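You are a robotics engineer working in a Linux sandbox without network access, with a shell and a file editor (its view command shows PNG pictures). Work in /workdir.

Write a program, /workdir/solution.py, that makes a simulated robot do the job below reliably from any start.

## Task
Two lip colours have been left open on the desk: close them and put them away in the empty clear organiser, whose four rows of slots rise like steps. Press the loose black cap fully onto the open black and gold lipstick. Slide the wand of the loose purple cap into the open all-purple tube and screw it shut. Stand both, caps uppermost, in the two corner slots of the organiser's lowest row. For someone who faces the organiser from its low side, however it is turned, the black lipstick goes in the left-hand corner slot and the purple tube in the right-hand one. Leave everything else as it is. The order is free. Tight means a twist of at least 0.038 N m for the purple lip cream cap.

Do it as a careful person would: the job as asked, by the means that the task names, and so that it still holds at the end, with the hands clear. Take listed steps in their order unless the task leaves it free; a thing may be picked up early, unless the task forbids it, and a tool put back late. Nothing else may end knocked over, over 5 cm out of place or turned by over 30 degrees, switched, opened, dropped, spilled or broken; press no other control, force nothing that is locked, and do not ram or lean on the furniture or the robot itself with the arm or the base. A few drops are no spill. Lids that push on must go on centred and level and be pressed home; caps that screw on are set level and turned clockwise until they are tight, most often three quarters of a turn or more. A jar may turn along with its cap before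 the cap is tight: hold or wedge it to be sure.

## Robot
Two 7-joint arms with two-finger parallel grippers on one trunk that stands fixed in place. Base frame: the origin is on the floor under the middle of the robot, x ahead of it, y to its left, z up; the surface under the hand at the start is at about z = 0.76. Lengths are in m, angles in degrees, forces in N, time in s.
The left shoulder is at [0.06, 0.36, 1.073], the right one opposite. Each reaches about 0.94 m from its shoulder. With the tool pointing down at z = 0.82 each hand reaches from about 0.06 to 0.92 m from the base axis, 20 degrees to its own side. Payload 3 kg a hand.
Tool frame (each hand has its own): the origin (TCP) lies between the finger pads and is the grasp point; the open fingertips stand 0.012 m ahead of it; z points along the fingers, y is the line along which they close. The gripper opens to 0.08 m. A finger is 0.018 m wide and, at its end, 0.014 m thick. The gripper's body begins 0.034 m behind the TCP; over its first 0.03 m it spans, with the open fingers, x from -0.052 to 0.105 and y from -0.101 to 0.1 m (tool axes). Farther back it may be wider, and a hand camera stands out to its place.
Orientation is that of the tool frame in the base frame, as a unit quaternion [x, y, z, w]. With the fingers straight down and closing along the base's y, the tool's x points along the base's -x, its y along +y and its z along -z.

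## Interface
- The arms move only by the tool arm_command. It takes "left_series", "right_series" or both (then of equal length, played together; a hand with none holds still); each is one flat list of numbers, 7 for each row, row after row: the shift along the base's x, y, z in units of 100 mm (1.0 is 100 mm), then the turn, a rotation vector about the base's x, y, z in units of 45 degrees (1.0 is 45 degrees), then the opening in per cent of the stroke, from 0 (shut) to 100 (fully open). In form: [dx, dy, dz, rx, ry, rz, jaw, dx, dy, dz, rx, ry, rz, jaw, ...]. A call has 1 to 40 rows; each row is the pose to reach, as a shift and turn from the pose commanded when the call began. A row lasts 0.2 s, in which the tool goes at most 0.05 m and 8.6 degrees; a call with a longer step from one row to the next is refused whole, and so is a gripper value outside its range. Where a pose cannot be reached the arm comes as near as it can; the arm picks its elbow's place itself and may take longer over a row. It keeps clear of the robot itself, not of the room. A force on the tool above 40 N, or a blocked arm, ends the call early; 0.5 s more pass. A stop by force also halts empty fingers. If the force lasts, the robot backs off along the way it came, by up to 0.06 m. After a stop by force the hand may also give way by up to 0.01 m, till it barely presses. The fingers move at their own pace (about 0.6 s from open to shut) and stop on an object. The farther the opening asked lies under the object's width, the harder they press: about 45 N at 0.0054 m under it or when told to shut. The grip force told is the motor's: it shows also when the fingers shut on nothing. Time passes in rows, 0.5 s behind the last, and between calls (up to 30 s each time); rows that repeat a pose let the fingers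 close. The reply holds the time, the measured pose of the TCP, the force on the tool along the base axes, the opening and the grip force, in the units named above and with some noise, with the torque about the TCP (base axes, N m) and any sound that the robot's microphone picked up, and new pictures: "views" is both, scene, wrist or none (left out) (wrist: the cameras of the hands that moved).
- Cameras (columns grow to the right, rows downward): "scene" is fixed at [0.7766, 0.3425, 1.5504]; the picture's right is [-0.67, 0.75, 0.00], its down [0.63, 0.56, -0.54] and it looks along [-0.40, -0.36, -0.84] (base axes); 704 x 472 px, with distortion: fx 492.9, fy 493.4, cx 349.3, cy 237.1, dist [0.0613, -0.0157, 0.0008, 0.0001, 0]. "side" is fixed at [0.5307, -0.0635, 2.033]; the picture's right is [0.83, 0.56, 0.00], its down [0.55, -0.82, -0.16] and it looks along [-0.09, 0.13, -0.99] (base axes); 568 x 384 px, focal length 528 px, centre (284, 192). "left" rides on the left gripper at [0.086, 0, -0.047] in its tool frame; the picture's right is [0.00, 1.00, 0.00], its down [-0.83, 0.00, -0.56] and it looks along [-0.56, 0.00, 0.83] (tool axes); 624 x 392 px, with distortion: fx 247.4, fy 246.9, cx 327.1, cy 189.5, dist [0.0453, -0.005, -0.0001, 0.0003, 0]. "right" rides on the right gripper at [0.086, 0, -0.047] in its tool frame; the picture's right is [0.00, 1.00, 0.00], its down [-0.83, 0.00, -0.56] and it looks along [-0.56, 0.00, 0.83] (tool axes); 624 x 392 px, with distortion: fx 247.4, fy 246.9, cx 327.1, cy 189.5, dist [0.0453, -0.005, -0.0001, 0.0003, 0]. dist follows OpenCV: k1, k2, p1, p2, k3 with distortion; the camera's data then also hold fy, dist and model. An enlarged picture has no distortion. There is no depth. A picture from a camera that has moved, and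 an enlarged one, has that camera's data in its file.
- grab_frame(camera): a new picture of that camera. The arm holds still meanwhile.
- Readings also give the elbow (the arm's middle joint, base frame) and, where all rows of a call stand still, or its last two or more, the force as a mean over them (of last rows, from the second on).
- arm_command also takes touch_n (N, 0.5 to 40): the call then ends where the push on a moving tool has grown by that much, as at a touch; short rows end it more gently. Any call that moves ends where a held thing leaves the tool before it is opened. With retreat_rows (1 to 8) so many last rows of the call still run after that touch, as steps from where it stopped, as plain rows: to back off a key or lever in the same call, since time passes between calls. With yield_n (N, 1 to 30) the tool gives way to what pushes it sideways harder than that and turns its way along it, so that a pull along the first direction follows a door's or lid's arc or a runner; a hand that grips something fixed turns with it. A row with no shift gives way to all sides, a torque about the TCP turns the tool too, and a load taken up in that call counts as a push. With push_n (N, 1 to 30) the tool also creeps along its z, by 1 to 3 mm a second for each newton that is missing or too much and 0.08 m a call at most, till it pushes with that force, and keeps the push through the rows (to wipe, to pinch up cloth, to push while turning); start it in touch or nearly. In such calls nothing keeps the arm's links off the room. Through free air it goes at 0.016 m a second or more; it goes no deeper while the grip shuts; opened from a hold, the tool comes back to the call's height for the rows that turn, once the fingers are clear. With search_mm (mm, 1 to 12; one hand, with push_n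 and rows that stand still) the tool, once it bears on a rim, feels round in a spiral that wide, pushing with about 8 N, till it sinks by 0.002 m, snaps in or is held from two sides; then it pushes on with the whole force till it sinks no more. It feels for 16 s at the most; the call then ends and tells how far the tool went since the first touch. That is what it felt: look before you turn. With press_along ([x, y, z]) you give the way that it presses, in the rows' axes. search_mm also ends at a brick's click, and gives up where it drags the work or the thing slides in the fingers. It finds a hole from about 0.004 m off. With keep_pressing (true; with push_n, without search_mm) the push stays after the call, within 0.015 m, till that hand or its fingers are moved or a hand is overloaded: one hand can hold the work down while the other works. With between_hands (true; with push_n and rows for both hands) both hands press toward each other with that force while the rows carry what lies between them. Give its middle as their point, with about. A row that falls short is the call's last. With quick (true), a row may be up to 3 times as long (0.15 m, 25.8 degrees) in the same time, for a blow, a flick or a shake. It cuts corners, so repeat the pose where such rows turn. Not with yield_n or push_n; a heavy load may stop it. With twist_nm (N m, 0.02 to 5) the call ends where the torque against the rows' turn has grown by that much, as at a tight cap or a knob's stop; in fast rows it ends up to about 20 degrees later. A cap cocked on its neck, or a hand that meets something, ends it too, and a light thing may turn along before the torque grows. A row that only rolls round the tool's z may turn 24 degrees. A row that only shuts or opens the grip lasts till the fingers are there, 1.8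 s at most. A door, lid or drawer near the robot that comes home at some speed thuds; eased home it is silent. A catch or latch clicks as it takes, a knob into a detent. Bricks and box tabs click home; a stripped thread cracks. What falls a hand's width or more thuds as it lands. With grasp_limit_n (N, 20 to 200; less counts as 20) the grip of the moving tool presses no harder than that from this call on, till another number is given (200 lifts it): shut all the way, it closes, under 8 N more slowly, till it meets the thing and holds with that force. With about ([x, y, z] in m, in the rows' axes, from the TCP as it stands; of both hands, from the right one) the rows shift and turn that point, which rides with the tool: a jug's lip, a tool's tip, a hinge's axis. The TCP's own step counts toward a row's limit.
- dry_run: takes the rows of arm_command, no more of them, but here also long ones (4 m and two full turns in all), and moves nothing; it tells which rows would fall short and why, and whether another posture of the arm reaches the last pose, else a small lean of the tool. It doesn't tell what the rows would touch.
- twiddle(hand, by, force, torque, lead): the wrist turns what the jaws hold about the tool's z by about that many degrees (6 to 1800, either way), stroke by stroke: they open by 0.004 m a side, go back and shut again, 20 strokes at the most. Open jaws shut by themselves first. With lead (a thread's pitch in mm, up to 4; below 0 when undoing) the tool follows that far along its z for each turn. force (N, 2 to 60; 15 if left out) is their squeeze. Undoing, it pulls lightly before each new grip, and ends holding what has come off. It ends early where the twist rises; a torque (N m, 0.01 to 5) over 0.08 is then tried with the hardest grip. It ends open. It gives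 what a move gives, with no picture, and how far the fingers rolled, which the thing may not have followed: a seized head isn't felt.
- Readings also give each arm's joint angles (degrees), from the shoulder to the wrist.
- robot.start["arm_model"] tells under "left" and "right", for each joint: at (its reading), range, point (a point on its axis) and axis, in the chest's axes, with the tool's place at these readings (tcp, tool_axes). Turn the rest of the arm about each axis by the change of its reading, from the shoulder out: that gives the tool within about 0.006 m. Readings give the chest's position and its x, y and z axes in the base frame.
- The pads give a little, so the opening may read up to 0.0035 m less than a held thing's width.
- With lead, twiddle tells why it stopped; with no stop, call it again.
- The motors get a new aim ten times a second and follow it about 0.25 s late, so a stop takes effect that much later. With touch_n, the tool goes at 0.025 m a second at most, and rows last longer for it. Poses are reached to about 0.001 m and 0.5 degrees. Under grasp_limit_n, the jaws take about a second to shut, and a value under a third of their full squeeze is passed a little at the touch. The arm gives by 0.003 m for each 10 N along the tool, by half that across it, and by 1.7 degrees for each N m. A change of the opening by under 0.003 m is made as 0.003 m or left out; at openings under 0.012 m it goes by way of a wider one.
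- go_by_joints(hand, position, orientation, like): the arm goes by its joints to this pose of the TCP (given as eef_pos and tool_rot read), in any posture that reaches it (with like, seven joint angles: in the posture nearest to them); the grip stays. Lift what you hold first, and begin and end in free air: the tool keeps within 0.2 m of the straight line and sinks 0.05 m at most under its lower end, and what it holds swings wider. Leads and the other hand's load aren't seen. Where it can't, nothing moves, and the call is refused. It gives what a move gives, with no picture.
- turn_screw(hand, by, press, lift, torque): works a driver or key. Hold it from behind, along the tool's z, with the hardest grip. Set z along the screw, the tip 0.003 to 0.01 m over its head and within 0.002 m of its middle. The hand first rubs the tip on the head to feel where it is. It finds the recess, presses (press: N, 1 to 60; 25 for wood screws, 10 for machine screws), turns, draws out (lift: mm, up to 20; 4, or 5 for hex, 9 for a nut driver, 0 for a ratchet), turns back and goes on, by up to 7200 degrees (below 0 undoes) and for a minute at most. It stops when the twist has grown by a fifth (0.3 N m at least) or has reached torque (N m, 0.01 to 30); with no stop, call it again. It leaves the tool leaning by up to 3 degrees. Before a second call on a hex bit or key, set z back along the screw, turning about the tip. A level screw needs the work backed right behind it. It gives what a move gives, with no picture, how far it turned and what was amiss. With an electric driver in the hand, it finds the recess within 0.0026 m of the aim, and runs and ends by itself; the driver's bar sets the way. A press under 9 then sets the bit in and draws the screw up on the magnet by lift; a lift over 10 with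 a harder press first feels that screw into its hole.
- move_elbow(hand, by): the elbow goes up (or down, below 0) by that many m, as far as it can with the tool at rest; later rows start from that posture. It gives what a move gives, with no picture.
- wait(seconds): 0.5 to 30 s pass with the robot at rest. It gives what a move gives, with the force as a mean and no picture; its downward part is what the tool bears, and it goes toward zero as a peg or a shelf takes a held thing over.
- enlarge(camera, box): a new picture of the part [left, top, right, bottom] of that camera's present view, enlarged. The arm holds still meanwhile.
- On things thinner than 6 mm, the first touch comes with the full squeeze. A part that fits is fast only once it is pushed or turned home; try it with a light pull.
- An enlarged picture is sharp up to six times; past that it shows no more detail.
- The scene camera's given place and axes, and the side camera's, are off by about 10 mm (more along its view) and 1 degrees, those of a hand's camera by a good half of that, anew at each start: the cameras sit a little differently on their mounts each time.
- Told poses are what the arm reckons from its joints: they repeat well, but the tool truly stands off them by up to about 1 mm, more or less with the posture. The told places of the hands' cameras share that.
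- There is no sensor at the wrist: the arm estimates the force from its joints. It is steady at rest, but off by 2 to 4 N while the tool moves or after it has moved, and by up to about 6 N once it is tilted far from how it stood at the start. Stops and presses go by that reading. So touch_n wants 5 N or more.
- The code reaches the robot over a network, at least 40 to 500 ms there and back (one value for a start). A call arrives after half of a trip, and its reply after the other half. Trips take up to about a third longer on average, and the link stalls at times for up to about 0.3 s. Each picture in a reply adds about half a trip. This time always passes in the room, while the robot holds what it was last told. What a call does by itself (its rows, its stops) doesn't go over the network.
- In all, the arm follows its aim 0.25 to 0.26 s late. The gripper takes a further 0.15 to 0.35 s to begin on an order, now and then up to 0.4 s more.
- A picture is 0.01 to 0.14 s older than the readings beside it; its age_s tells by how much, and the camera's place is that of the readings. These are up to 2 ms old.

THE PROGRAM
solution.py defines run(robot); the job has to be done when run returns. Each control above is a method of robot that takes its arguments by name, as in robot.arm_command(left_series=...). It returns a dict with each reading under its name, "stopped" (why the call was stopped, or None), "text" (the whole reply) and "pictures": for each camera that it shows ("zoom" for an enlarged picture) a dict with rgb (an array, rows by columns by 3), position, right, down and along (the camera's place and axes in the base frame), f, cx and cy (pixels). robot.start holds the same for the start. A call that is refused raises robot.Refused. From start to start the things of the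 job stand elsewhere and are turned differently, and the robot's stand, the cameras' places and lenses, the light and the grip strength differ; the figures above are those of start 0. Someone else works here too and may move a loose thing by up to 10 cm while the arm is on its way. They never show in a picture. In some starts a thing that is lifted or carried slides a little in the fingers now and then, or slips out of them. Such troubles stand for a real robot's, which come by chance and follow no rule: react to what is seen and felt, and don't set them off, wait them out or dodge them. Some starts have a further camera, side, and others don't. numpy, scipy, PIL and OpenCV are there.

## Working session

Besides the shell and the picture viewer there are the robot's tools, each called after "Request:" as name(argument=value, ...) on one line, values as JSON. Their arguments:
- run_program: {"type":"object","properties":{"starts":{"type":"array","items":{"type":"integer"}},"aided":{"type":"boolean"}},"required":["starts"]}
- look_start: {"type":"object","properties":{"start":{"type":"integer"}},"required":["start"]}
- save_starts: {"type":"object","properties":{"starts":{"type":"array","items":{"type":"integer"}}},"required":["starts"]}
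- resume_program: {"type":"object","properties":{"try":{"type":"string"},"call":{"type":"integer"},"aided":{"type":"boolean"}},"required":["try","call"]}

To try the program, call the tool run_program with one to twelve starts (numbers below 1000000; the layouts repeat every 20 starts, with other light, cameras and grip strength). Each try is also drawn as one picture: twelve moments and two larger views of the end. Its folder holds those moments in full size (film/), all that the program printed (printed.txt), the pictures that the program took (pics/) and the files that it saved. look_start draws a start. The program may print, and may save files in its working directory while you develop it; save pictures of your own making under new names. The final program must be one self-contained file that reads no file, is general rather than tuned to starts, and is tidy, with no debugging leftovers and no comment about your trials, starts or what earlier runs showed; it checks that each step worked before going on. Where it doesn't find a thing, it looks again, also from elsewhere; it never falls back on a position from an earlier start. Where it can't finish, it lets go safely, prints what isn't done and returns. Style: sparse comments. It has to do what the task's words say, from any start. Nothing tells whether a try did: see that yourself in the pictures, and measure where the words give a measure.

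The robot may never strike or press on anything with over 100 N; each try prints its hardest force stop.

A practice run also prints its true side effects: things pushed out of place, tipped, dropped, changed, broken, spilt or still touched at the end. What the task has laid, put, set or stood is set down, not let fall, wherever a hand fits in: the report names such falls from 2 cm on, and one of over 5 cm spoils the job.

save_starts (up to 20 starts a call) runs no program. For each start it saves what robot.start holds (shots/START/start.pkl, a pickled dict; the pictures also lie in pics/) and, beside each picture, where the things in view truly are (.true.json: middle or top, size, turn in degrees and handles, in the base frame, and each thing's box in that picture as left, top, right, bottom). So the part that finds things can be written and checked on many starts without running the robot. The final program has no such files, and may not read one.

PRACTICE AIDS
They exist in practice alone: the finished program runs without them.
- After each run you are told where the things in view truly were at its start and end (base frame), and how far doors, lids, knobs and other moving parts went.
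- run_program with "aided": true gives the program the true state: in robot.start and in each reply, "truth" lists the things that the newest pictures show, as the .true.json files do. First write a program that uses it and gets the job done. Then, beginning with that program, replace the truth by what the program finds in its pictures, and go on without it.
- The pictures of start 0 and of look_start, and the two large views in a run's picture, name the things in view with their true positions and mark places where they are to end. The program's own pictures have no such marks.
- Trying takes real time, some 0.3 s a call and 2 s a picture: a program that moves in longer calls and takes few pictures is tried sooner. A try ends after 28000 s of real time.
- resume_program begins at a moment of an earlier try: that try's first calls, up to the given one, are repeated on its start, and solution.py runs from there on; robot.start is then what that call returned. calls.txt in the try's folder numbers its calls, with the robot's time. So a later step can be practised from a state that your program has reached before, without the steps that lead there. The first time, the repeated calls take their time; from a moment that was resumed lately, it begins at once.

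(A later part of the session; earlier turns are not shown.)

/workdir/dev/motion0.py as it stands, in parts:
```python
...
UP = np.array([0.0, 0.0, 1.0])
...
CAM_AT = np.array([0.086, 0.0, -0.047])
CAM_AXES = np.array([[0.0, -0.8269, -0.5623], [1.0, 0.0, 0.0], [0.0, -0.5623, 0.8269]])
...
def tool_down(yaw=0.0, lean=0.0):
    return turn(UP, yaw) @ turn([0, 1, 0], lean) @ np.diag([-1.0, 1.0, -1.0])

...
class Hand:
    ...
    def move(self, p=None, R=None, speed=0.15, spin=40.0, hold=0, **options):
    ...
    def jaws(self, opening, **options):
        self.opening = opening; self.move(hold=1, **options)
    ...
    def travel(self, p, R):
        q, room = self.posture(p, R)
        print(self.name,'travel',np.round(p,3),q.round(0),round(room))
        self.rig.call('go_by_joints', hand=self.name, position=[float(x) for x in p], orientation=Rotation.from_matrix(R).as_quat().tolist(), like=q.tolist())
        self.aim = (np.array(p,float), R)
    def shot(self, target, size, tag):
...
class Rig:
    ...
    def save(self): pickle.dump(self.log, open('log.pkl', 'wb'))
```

Request:
run_program(starts=[0], aided=true)

```text
start 0: the program ran to its end; ended at 140 s after 109 calls; force stops 0; side effects: lip lavender/cap is still touched; picture: runs/006_start0/film.png
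truly, at the start (base frame, m): black lipstick middle [0.602, 0.287, 0.773], turned 72.0 degrees; front row first slot top [0.653, 0.092, 0.763], turned -90.0 degrees; purple lip cream middle [0.487, -0.07, 0.768], turned -90.0 degrees; front row sixth slot top [0.652, -0.033, 0.763], turned -90.0 degrees; black lipstick sleeve middle [0.602, 0.287, 0.8], turned to -0.0 degrees (shut 0.0, open 360.0); black lipstick cap middle [0.5, 0.23, 0.784], turned -90.0 degrees; black lipstick bullet middle [0.602, 0.287, 0.799], slid to -0.0 (shut 0.0, open 0.011); purple lip cream cap middle [0.457, -0.17, 0.768], turned -90.0 degrees; highlighter middle [0.7, 0.276, 0.767], turned 87.0 degrees; highlighter middle [0.706, 0.25, 0.767], turned 82.0 degrees; highlighter middle [0.695, 0.302, 0.767], turned 92.0 degrees; pink-cap lip gloss cap middle [0.734, -0.29, 0.767], turned 86.0 degrees; short pink black-cap lip gloss cap middle [0.747, -0.273, 0.768], turned 83.0 degrees; crusted white lip tint cap middle [0.761, -0.234, 0.766], turned 82.0 degrees; crusted cream lip oil cap middle [0.759, -0.215, 0.768], turned 81.0 degrees; frosted-cap lip tint cap middle [0.753, -0.308, 0.769], turned 86.0 degrees
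truly, at the end (base frame, m): black lipstick middle [0.589, 0.092, 0.774], turned 81.0 degrees; front row first slot top [0.653, 0.092, 0.763], turned -90.0 degrees; purple lip cream middle [0.413, -0.061, 0.769], turned -101.0 degrees; front row sixth slot top [0.653, -0.033, 0.763], turned -90.0 degrees; purple lip cream cap middle [0.52, 0.067, 1.004], turned -64.0 degrees; black lipstick bullet middle [0.612, 0.091, 0.785], slid to -0.0 (shut 0.0, open 0.011); black lipstick sleeve middle [0.613, 0.091, 0.786], turned to -0.0 degrees (shut 0.0, open 360.0); black lipstick cap middle [0.617, 0.091, 0.788], turned -92.0 degrees; clear lipstick organiser middle [0.69, 0.03, 0.791], turned -90.0 degrees; highlighter middle [0.706, 0.25, 0.767], turned 82.0 degrees; highlighter middle [0.7, 0.276, 0.767], turned 87.0 degrees; highlighter middle [0.695, 0.302, 0.767], turned 92.0 degrees; yellow highlighter cap middle [0.751, 0.243, 0.767], turned 82.0 degrees; crusted cream lip oil cap middle [0.759, -0.215, 0.768], turned 81.0 degrees; pink highlighter cap middle [0.746, 0.273, 0.767], turned 87.0 degrees; crusted white lip tint cap middle [0.761, -0.234, 0.766], turned 82.0 degrees
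truly, parts that move: black lipstick sleeve turns from 0 (shut) to 360 (open) degrees: -0 at the start, -0 to -0 on the way, -0 at the end; black lipstick bullet slides from 0 (shut) to 11 (open) mm: -0 at the start, -0 to -0 on the way, -0 at the end; white earphone case lid turns from 0 (shut) to 115 (open) degrees: -0 at the start, -0 to -0 on the way, -0 at the end
ilt': 65, 'foot_top_z': [0.769, 0.807]}
left travel [0.45 0.33 1.02] [ -0. -24.   5. 151.   2.  52.   2.] 23
right travel [ 0.432 -0.07   0.926] [ 17.  -2.  19. 150. -67.  18. -82.] 24
      truth {'name': 'black lipstick', 'centre': [0.589, 0.092, 0.774], 'yaw': 81.0, 'tilt': 65, 'foot_top_z': [0.758, 0.791]}
      truth {'name': 'purple lip cream', 'centre': [0.416, -0.062, 0.769], 'yaw': -101.0, 'tilt': 90, 'foot_top_z': [0.757, 0.78]}
      truth {'name': 'purple lip cream cap', 'centre': [0.451, 0.33, 0.981], 'yaw': -92.0, 'tilt': 0, 'foot_top_z': [0.94, 1.022]}
      truth {'name': 'black lipstick cap', 'centre': [0.617, 0.091, 0.788], 'yaw': -92.0, 'tilt': 65, 'foot_top_z': [0.769, 0.807]}
at right [ 0.4721 -0.0693  0.7761] gap 0.0362 sq 0.0 F [-0.2 -0.6  3.9] T [0.24 0.32 0.06] j [  16.8   27.8   15.7  133.  -108.3   22.7  -46.6]
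grip right [ 0.4722 -0.0694  0.776 ] gap 0.0 sq 33.4 F [ 0.  -0.5  3.8] T [0.23 0.33 0.05] j [  16.7   27.9   15.7  133.  -108.3   22.7  -46.6]
      truth {'name': 'black lipstick', 'centre': [0.589, 0.092, 0.774], 'yaw': 81.0, 'tilt': 65, 'foot_top_z': [0.758, 0.791]}
      truth {'name': 'purple lip cream', 'centre': [0.413, -0.061, 0.769], 'yaw': -101.0, 'tilt': 90, 'foot_top_z': [0.757, 0.78]}
      truth {'name': 'purple lip cream cap', 'centre': [0.451, 0.33, 0.981], 'yaw': -92.0, 'tilt': 0, 'foot_top_z': [0.94, 1.022]}
      truth {'name': 'black lipstick cap', 'centre': [0.617, 0.091, 0.788], 'yaw': -92.0, 'tilt': 65, 'foot_top_z': [0.769, 0.807]}
right travel [ 0.483 -0.006  0.944] [ -3.  20.  25. 132.  93.  69.  62.] 42
roll 1 (array([  -7.6451084 ,   10.55943516,   23.4322329 ,  117.50927447,
         45.95177512,   74.50842705, -170.7788556 ]), np.float64(38.22114440006695))
roll -1 (array([ 25.2682422 ,  10.0623988 , -11.31929199, 116.89835062,
        50.74814728,  78.36916067,   6.33957642]), np.float64(57.10164937596028))
left travel [0.554 0.127 1.063] [ 23.  10. -14. 112.  48.  84.   7.] 62
      truth {'name': 'black lipstick', 'centre': [0.589, 0.092, 0.774], 'yaw': 81.0, 'tilt': 65, 'foot_top_z': [0.758, 0.791]}
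      truth {'name': 'purple lip cream', 'centre': [0.413, -0.061, 0.769], 'yaw': -101.0, 'tilt': 90, 'foot_top_z': [0.757, 0.78]}
      truth {'name': 'purple lip cream cap', 'centre': [0.52, 0.067, 1.004], 'yaw': -64.0, 'tilt': 50, 'foot_top_z': [0.968, 1.039]}
      truth {'name': 'black lipstick cap', 'centre': [0.617, 0.091, 0.788], 'yaw': -92.0, 'tilt': 65, 'foot_top_z': [0.769, 0.807]}
```

```bash
cd /workdir; grep -v "truth {'name': 'purple lip cream'\|truth {'name': 'black lipstick'," runs/006_start0/printed.txt | cut -c1-220 | head -90
cat > dev/showlog.py <<'E'
import sys,pickle,cv2,numpy as np
log=pickle.load(open(sys.argv[1]+'/log.pkl','rb'))
a,b=int(sys.argv[2]),int(sys.argv[3]); cols=int(sys.argv[4]) if len(sys.argv)>4 else 3; sc=float(sys.argv[5]) if len(sys.argv)>5 else 0.75
rs=list(enumerate(log))[a:b]; M=np.zeros(((len(rs)+cols-1)//cols*392,cols*624,3),np.uint8)
for k,(i,r) in enumerate(rs):
    im=r['pic']['rgb'][:392,:624,::-1]; y,x=divmod(k,cols); M[y*392:y*392+im.shape[0],x*624:x*624+im.shape[1]]=im
    cv2.putText(M,f"{i} {r['hand']} {r['tag']}",(x*624+4,y*392+20),0,0.7,(0,255,255),1)
cv2.imwrite('/workdir/pics/a.png',cv2.resize(M,None,fx=sc,fy=sc,interpolation=cv2.INTER_AREA)); print(len(log))
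E
python3 dev/showlog.py runs/006_start0 0 15; cp pics/a.png pics/b.png; python3 dev/showlog.py runs/006_start0 15 33
```

```text
left travel [0.5  0.16 1.02] [ 24.   6.  -4. 116.   9.  81.  18.] 58
right travel [ 0.5  -0.16  1.02] [ 24.   6.  -3. 116.   9.  81.  18.] 58
right travel [ 0.45 -0.33  1.02] [ -0. -24.   5. 151.   2.  52.   2.] 23
left travel [0.641 0.03  0.954] [29. 27.  1. 98. -1. 55. 30.] 72
left travel [0.69  0.052 0.961] [ 31.  36.  -4.  82.  -7.  67. -59.] 63
left travel [0.5   0.23  0.891] [  4.   3.  12. 145.  -1.  31.  17.] 29
grip left [0.4999 0.23   0.8013] gap 0.0193 sq 44.6 F [ 0.5  0.3 -1. ] T [0.03 0.03 0.05] j [  5.9  18.    9.  144.3  -8.3  18.2  22.4]
      truth {'name': 'black lipstick cap', 'centre': [0.5, 0.23, 0.784], 'yaw': -90.0, 'tilt': 0, 'foot_top_z': [0.76, 0.808]}
      truth {'name': 'purple lip cream cap', 'centre': [0.457, -0.17, 0.768], 'yaw': -90.0, 'tilt': 90, 'foot_top_z': [0.76, 0.777]}
lift left [0.4998 0.2298 0.8912] gap 0.0193 sq 45.2 F [ 0.3  0.4 -2.9] T [-0.06  0.06  0.03] j [  3.6   3.5  12.7 145.2  -1.1  31.6  17.3]
      truth {'name': 'black lipstick cap', 'centre': [0.602, 0.287, 0.856], 'yaw': -90.0, 'tilt': 0, 'foot_top_z': [0.832, 0.88]}
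right travel [0.548 0.086 0.973] [ 32.  18.  10. 118.  35.  23. -64.] 56
down left [0.6023 0.2873 0.8674] gap 0.0193 sq 44.9 F [ 0.4 -0.8 -0.6] T [0.07 0.14 0.13] j [ -0.4  18.3   7.9 128.   -4.4  33.9  10.7]
down left [0.602  0.2871 0.8611] gap 0.0193 sq 45.4 F [ 0.8 -0.3 -0.3] T [0.01 0.18 0.1 ] j [ -0.3  19.1   7.7 128.   -4.6  33.1  10.8]
down left [0.6024 0.2871 0.8552] gap 0.0193 sq 44.8 F [ 0.4 -0.2 -0.3] T [0.02 0.07 0.1 ] j [ -0.2  19.9   7.6 128.   -4.8  32.4  10.9]
down left [0.6021 0.2872 0.8488] gap 0.0193 sq 44.7 F [-0.5  0.1  0.4] T [-0.02  0.04  0.09] j [-1.000e-01  2.070e+01  7.500e+00  1.279e+02 -5.000e+00  3.170e+01
  1.110e+01]
down left [0.6019 0.2869 0.8432] gap 0.0193 sq 44.9 F [-0.6  0.2 -0.3] T [0.   0.   0.08] j [  0.   21.4   7.4 127.9  -5.1  31.   11.2]
down left [0.6022 0.2868 0.8371] gap 0.0193 sq 44.9 F [ 0.3  0.  -0.5] T [-0.01 -0.01  0.11] j [ 1.000e-01  2.220e+01  7.200e+00  1.278e+02 -5.300e+00  3.030e+01
  1.140e+01]
down left [0.6018 0.2868 0.8304] gap 0.0193 sq 44.9 F [-0.6  0.  -0.9] T [-0.1  -0.1   0.09] j [  0.2  23.1   7.  127.7  -5.5  29.5  11.5]
down left [0.602  0.2867 0.8249] gap 0.0193 sq 45.1 F [-0.3 -0.8 -1. ] T [ 0.06 -0.02  0.1 ] j [  0.4  23.8   6.9 127.6  -5.7  28.8  11.6]
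down left [0.6026 0.2867 0.8233] gap 0.0193 sq 45.5 F [-1.3 -1.2  7. ] T [0.04 0.   0.07] j [  0.3  24.2   6.9 127.5  -5.7  28.5  11.6]
      truth {'name': 'black lipstick cap', 'centre': [0.603, 0.287, 0.806], 'yaw': -90.0, 'tilt': 0, 'foot_top_z': [0.782, 0.83]}
    57.1 arm_command ['heard: snap']
push 15 left [0.6034 0.2865 0.8221] gap 0.0193 sq 45.4 F [-1.7 -0.1 14.6] T [0.03 0.01 0.04] j [  0.5  24.4   6.7 127.4  -5.9  28.2  11.8]
      truth {'name': 'black lipstick cap', 'centre': [0.604, 0.287, 0.805], 'yaw': -90.0, 'tilt': 0, 'foot_top_z': [0.781, 0.829]}
push 25 left [0.6054 0.2863 0.8216] gap 0.0194 sq 44.6 F [-1.7  0.2 22.9] T [ 0.01 -0.02  0.03] j [  0.6  24.6   6.6 127.1  -6.   28.   11.8]
      truth {'name': 'black lipstick cap', 'centre': [0.605, 0.286, 0.805], 'yaw': -90.0, 'tilt': 1, 'foot_top_z': [0.781, 0.828]}
push 30 left [0.606  0.2863 0.8217] gap 0.0193 sq 45.5 F [-0.5 -0.5 28.2] T [-0.02 -0.12  0.  ] j [  0.5  24.7   6.7 127.3  -6.   27.4  11.8]
      truth {'name': 'black lipstick cap', 'centre': [0.606, 0.286, 0.805], 'yaw': -90.0, 'tilt': 1, 'foot_top_z': [0.781, 0.828]}
right travel [ 0.45 -0.33  1.02] [ -0. -24.   5. 151.   2.  52.   2.] 23
lift left [0.6023 0.2873 0.8661] gap 0.0193 sq 44.8 F [ 0.2  0.2 -3.3] T [-0.09 -0.03  0.05] j [ -0.2  18.5   7.6 127.9  -4.3  33.9  10.6]
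      truth {'name': 'black lipstick cap', 'centre': [0.602, 0.287, 0.849], 'yaw': -90.0, 'tilt': 1, 'foot_top_z': [0.825, 0.873]}
      truth {'name': 'black lipstick cap', 'centre': [0.648, 0.093, 0.853], 'yaw': -90.0, 'tilt': 1, 'foot_top_z': [0.828, 0.877]}
    73.8 arm_command ["stopped in row 12 (left hand): the force on the tool changed by as much as was asked; the commanded pose now lies on the row's line, as far along as the tool got"]
set left [0.6489 0.0933 0.8488] gap 0.0193 sq 45.2 F [ 0.1 -0.2 -0.8] T [ 0.03 -0.08  0.14] j [ 15.5  34.    9.5 105.1  -8.   41.5  29.3]
      truth {'name': 'black lipstick cap', 'centre': [0.649, 0.093, 0.832], 'yaw': -90.0, 'tilt': 1, 'foot_top_z': [0.808, 0.856]}
      truth {'name': 'black lipstick cap', 'centre': [0.617, 0.091, 0.788], 'yaw': -92.0, 'tilt': 65, 'foot_top_z': [0.769, 0.807]}
      truth {'name': 'purple lip cream cap', 'centre': [0.457, -0.17, 0.768], 'yaw': -90.0, 'tilt': 90, 'foot_top_z': [0.76, 0.777]}
left travel [0.45 0.33 1.02] [ -0. -24.   5. 151.   2.  52.   2.] 23
right travel [ 0.488 -0.17   0.926] [ 29.  14.  -9. 121.  12.  74.  13.] 53
      truth {'name': 'purple lip cream cap', 'centre': [0.457, -0.17, 0.768], 'yaw': -90.0, 'tilt': 90, 'foot_top_z': [0.76, 0.777]}
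      truth {'name': 'black lipstick cap', 'centre': [0.617, 0.091, 0.788], 'yaw': -92.0, 'tilt': 65, 'foot_top_z': [0.769, 0.807]}
at right [ 0.4482 -0.1696  0.7767] gap 0.0364 sq 0.0 F [ 0.4 -1.7  1.1] T [0.06 0.35 0.22] j [ 27.4  27.6  -4.6 128.1  16.5  53.8   9.5]
grip right [ 0.4481 -0.1697  0.7767] gap 0.0157 sq 44.8 F [ 0.2 -2.   1.1] T [0.07 0.34 0.21] j [ 27.4  27.6  -4.6 128.2  16.5  53.8   9.5]
      truth {'name': 'purple lip cream cap', 'centre': [0.456, -0.17, 0.798], 'yaw': -90.0, 'tilt': 90, 'foot_top_z': [0.789, 0.807]}
      truth {'name': 'black lipstick cap', 'centre': [0.617, 0.091, 0.788], 'yaw': -92.0, 'tilt': 65, 'foot_top_z': [0.769, 0.807]}
right travel [ 0.483 -0.006  0.944] [ -3.  20.  25. 132.  93.  69.  62.] 42
left travel [0.527 0.081 1.018] [ 12.  10.   5. 119.  50.  74. -83.] 55
      truth {'name': 'purple lip cream cap', 'centre': [0.476, -0.007, 0.934], 'yaw': -178.0, 'tilt': 50, 'foot_top_z': [0.899, 0.969]}
      truth {'name': 'black lipstick cap', 'centre': [0.617, 0.091, 0.788], 'yaw': -92.0, 'tilt': 65, 'foot_top_z': [0.769, 0.807]}
at left [0.4911 0.0193 0.9583] gap 0.0362 sq 0.0 F [-0.3  1.2 -1.5] T [-0.12  0.01  0.08] j [ 14.   14.3  11.6 123.   55.   63.1 -84.9]
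grip left [0.491  0.0194 0.9585] gap 0.0157 sq 44.8 F [-1.   0.9 -1. ] T [-0.07 -0.01  0.08] j [ 14.   14.3  11.6 123.1  55.   63.1 -84.9]
other right [ 0.4838 -0.0059  0.9446] gap 0.0157 sq 45.3 F [-0.3 -2.8 -3.4] T [ 0.52 -0.11 -0.15] j [ -2.1  20.3  24.  132.1  92.7  69.6  61.9]
      truth {'name': 'purple lip cream cap', 'centre': [0.512, 0.055, 0.994], 'yaw': -179.0, 'tilt': 50, 'foot_top_z': [0.959, 1.029]}
      truth {'name': 'black lipstick cap', 'centre': [0.617, 0.091, 0.788], 'yaw': -92.0, 'tilt': 65, 'foot_top_z': [0.769, 0.807]}
left travel [0.45 0.33 1.02] [ -0. -24.   5. 151.   2.  52.   2.] 23
right travel [ 0.432 -0.07   0.926] [ 17.  -2.  19. 150. -67.  18. -82.] 24
      truth {'name': 'purple lip cream cap', 'centre': [0.451, 0.33, 0.981], 'yaw': -92.0, 'tilt': 0, 'foot_top_z': [0.94, 1.022]}
      truth {'name': 'black lipstick cap', 'centre': [0.617, 0.091, 0.788], 'yaw': -92.0, 'tilt': 65, 'foot_top_z': [0.769, 0.807]}
at right [ 0.4721 -0.0693  0.7761] gap 0.0362 sq 0.0 F [-0.2 -0.6  3.9] T [0.24 0.32 0.06] j [  16.8   27.8   15.7  133.  -108.3   22.7  -46.6]
grip right [ 0.4722 -0.0694  0.776 ] gap 0.0 sq 33.4 F [ 0.  -0.5  3.8] T [0.23 0.33 0.05] j [  16.7   27.9   15.7  133.  -108.3   22.7  -46.6]
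      truth {'name': 'purple lip cream cap', 'centre': [0.451, 0.33, 0.981], 'yaw': -92.0, 'tilt': 0, 'foot_top_z': [0.94, 1.022]}
      truth {'name': 'black lipstick cap', 'centre': [0.617, 0.091, 0.788], 'yaw': -92.0, 'tilt': 65, 'foot_top_z': [0.769, 0.807]}
right travel [ 0.483 -0.006  0.944] [ -3.  20.  25. 132.  93.  69.  62.] 42
roll 1 (array([  -7.6451084 ,   10.55943516,   23.4322329 ,  117.50927447,
         45.95177512,   74.50842705, -170.7788556 ]), np.float64(38.22114440006695))
roll -1 (array([ 25.2682422 ,  10.0623988 , -11.31929199, 116.89835062,
        50.74814728,  78.36916067,   6.33957642]), np.float64(57.10164937596028))
left travel [0.554 0.127 1.063] [ 23.  10. -14. 112.  48.  84.   7.] 62
      truth {'name': 'purple lip cream cap', 'centre': [0.52, 0.067, 1.004], 'yaw': -64.0, 'tilt': 50, 'foot_top_z': [0.968, 1.039]}
      truth {'name': 'black lipstick cap', 'centre': [0.617, 0.091, 0.788], 'yaw': -92.0, 'tilt': 65, 'foot_top_z': [0.769, 0.807]}
36
36
```

View /workdir/pics/b.png

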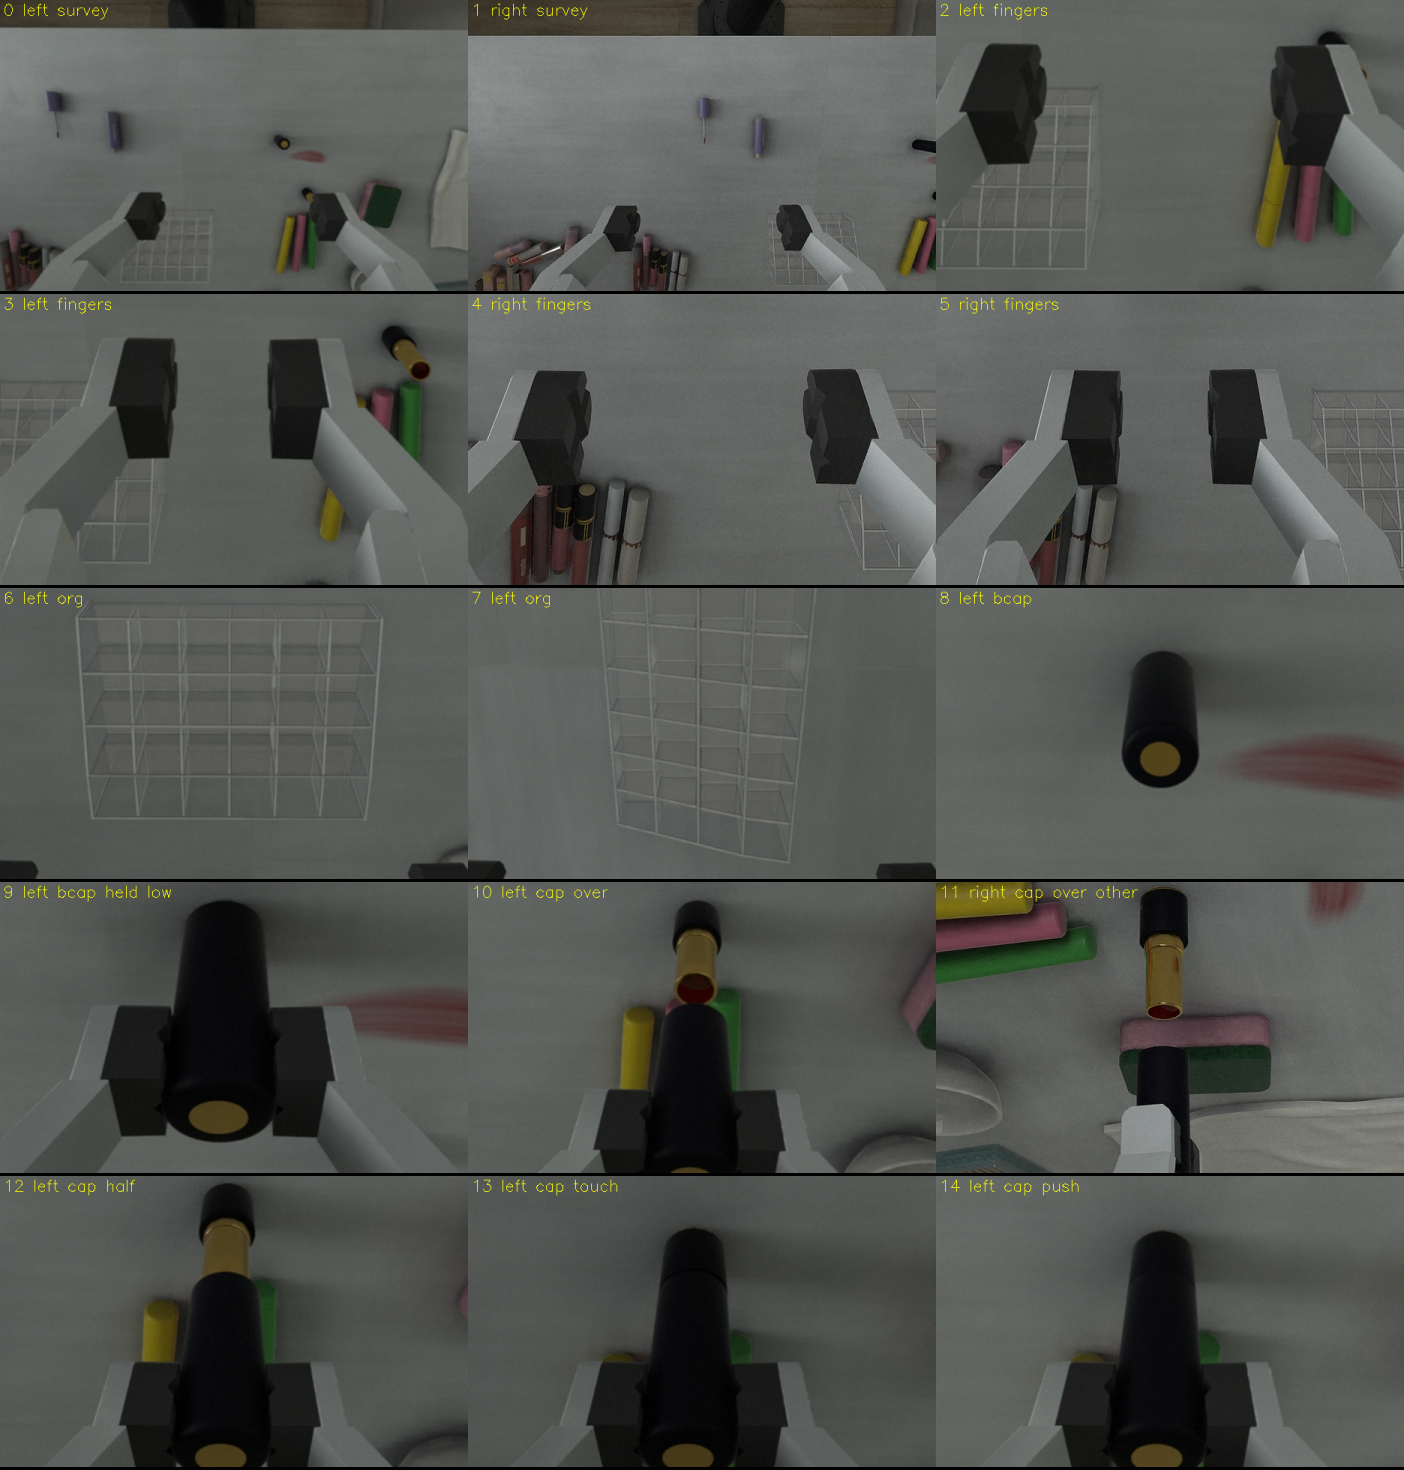

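View /workdir/pics/a.png

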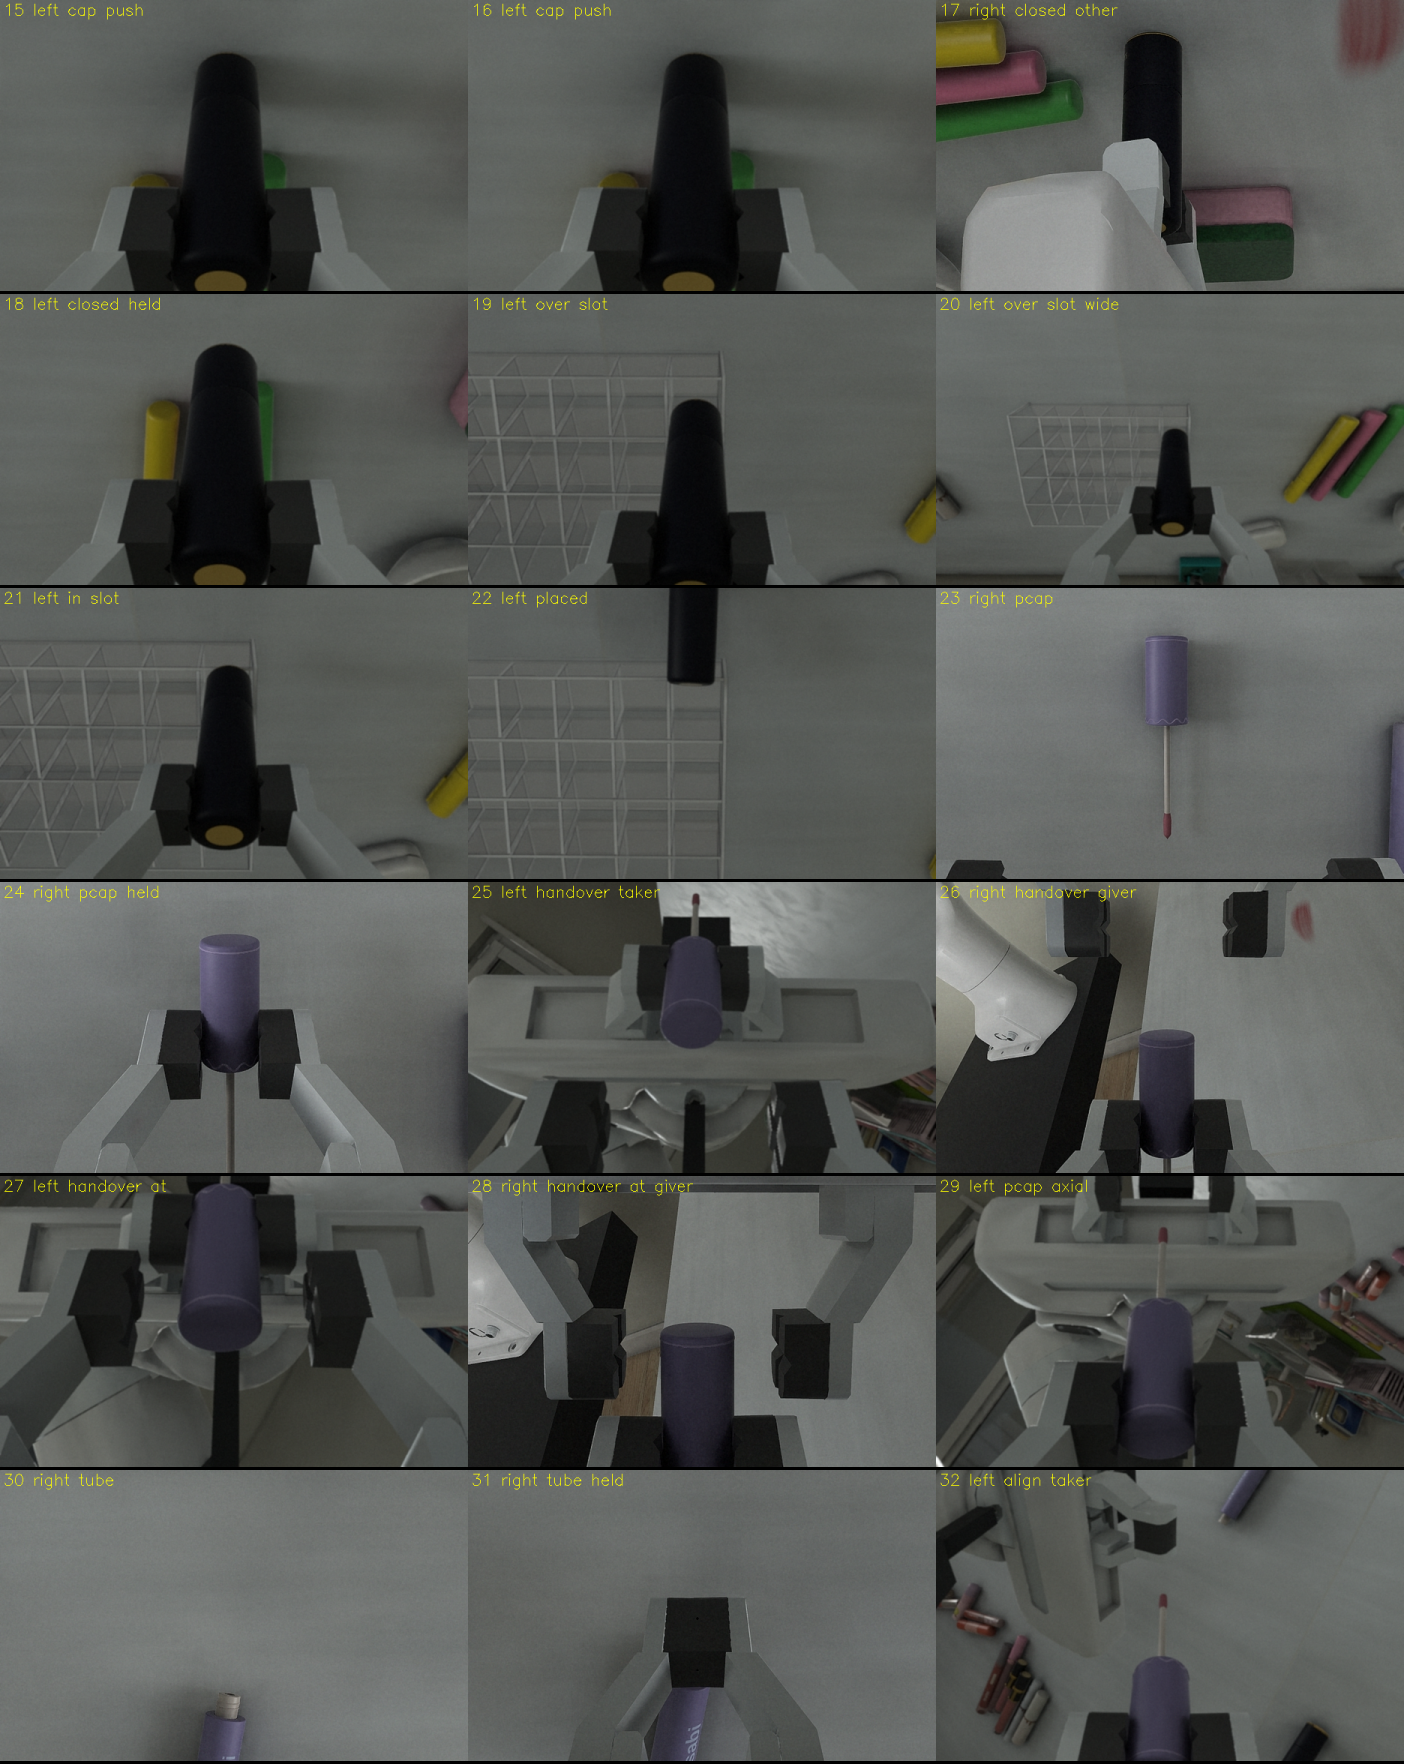

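```bash
cd /workdir; grep "'purple lip cream'," runs/006_start0/printed.txt | cut -c1-100 | uniq -c; python3 - <<'E'
import pickle,cv2,numpy as np
log=pickle.load(open('runs/006_start0/log.pkl','rb'))
a=log[4]['pic']['rgb'][70:290,20:240,::-1]; b=log[5]['pic']['rgb'][70:290,80:300,::-1]
im=np.hstack([a,b]); im=(255*(im/255.)**0.6).astype(np.uint8)
cv2.imwrite('pics/a.png',cv2.resize(im,None,fx=3.2,fy=3.2,interpolation=cv2.INTER_CUBIC))
for i in (4,5): print({k:v for k,v in log[i]['pic'].items() if k!='rgb'},log[i]['hands']['right'])
E
```

```text
     14       truth {'name': 'purple lip cream', 'centre': [0.487, -0.07, 0.768], 'yaw': -90.0, 'tilt': 90, 
      1       truth {'name': 'purple lip cream', 'centre': [0.416, -0.062, 0.769], 'yaw': -101.0, 'tilt': 90
      2       truth {'name': 'purple lip cream', 'centre': [0.413, -0.061, 0.769], 'yaw': -101.0, 'tilt': 90
{'position': array([ 0.4431, -0.159 ,  1.1   ]), 'right': array([-0.0021,  1.    ,  0.0012]), 'down': array([0.9873, 0.002 , 0.159 ]), 'along': array([ 0.159 ,  0.0015, -0.9873]), 'f': 625.0, 'cx': 312.3, 'cy': -112.5, 'age_s': 0.046} {'p': array([ 0.5001, -0.16  ,  1.0201]), 'R': array([[-9.05782814e-01, -3.90529265e-03, -4.23724253e-01],
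       [-3.90529265e-03,  9.99991997e-01, -8.68287403e-04],
       [ 4.23724253e-01,  8.68287403e-04, -9.05790817e-01]]), 'gap': 0.05, 'q': array([ 22.7,   6.1,  -1.8, 116.2,   8.9,  81.5,  17.6])}
{'position': array([ 0.4431, -0.159 ,  1.1   ]), 'right': array([-0.0021,  1.    ,  0.0012]), 'down': array([0.9873, 0.002 , 0.159 ]), 'along': array([ 0.159 ,  0.0015, -0.9873]), 'f': 625.0, 'cx': 312.3, 'cy': -112.5, 'age_s': 0.042} {'p': array([ 0.5001, -0.16  ,  1.0201]), 'R': array([[-9.05782814e-01, -3.90529265e-03, -4.23724253e-01],
       [-3.90529265e-03,  9.99991997e-01, -8.68287403e-04],
       [ 4.23724253e-01,  8.68287403e-04, -9.05790817e-01]]), 'gap': 0.02, 'q': array([ 22.7,   6.1,  -1.8, 116.2,   8.9,  81.5,  17.6])}
```

View /workdir/pics/a.png

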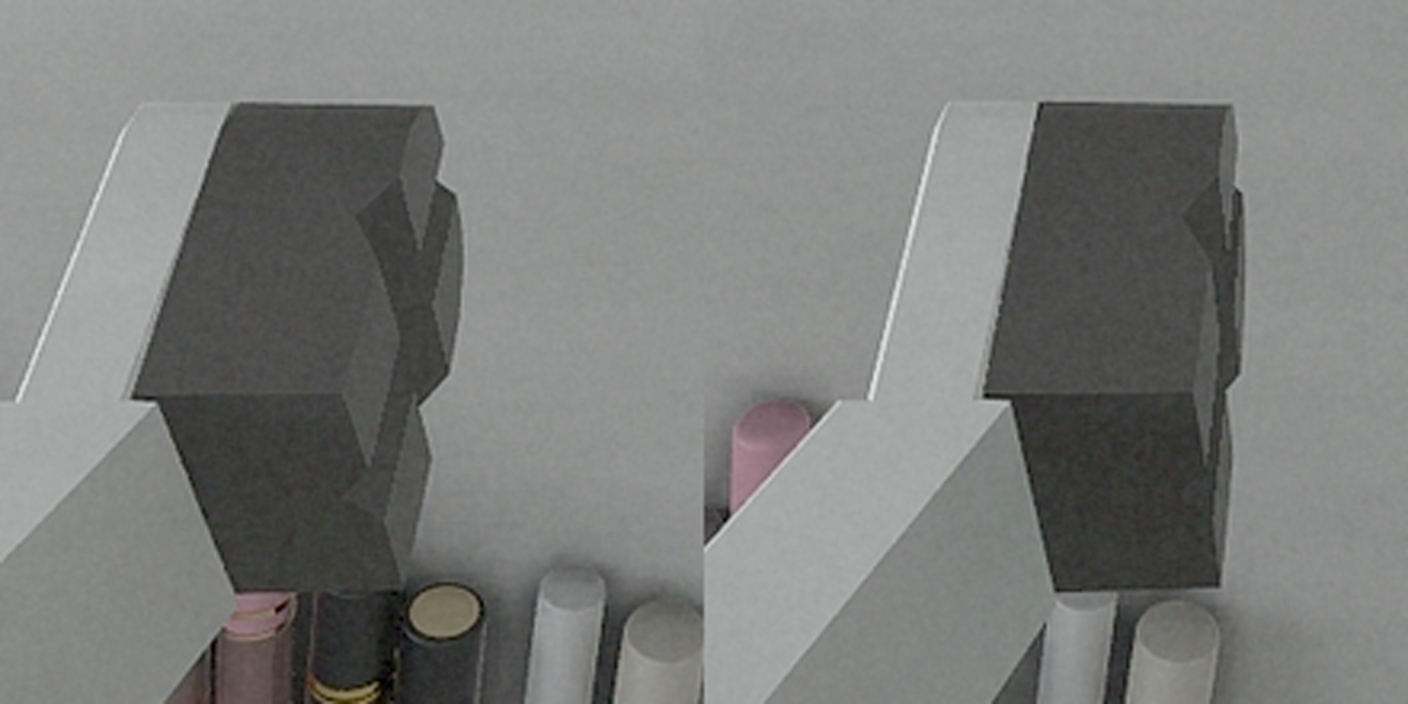

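```bash
cd /workdir; cat > dev/collect2.py <<'E'
import json, glob, os
def truth_of(start):
    T={}
    for f in glob.glob(f'/workdir/shots/{start%20}/pics/*.true.json'):
        for t in json.load(open(f))['things']: T.setdefault(t['name'],t)
    return T
def run(robot):
    rig=Rig(robot)
    try: body(rig,int(os.getcwd().split('start')[-1].split('_')[0]))
    finally: rig.save()
def body(rig,start):
    L,R=rig.hands; T=truth_of(start)
    bc=np.array(T['black lipstick cap']['centre']); bl=np.array(T['black lipstick']['centre'])
    off=bc-[0.5,0.23,0.784]
    tube=np.array([0.487,-0.07,0.7685])+off; pc=np.array([0.457,-0.17,0.7685])+off
    org=np.array([0.69,0.03,0.80])+off
    for h in (L,R):
        h.travel([0.5,0.18*h.side,1.02],tool_down(0,25)); h.move(hold=1)
        h.shot(None,0,'survey')
        h.travel([0.42,0.2*h.side,1.0],tool_down(0,45))
        for w in (0.02,0.06,0.04):
            h.jaws(w); h.move(hold=2); h.shot(h.p,0.06,'fingers')
        h.jaws(0.08)
    def looks(h,P,size,dist,tag,poses):
        for yaw,lean in poses:
            Q=tool_down(yaw*-h.side,lean); p=P-Q@CAM_AXES[:,2]*dist-Q@CAM_AT
            p[2]=max(p[2],0.86)
            try:
                h.travel(p+UP*0.03,Q)
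            except rig.robot.Refused as e: print(e); continue
            h.move(p,hold=2); h.shot(P,size,tag)
    R.travel([0.45,-0.36,1.04],tool_down())
    V=((0,0),(90,-12),(170,0),(-60,-12),(45,20))
    looks(L,bc,0.07,0.17,'black cap',V); looks(L,bl+UP*0.013,0.07,0.17,'lipstick',V)
    looks(L,org,0.16,0.26,'org',((0,0),(90,0),(45,20),(170,-5)))
    L.travel([0.45,0.36,1.04],tool_down())
    V=((0,30),(90,0),(170,0),(-60,10),(90,30))
    looks(R,pc,0.10,0.17,'purple cap',V); looks(R,tube,0.10,0.17,'tube',V)
    looks(R,org,0.16,0.26,'org',((0,0),(90,0)))
E
cat dev/motion0.py dev/collect2.py > solution.py
```

```text
(no output)
```

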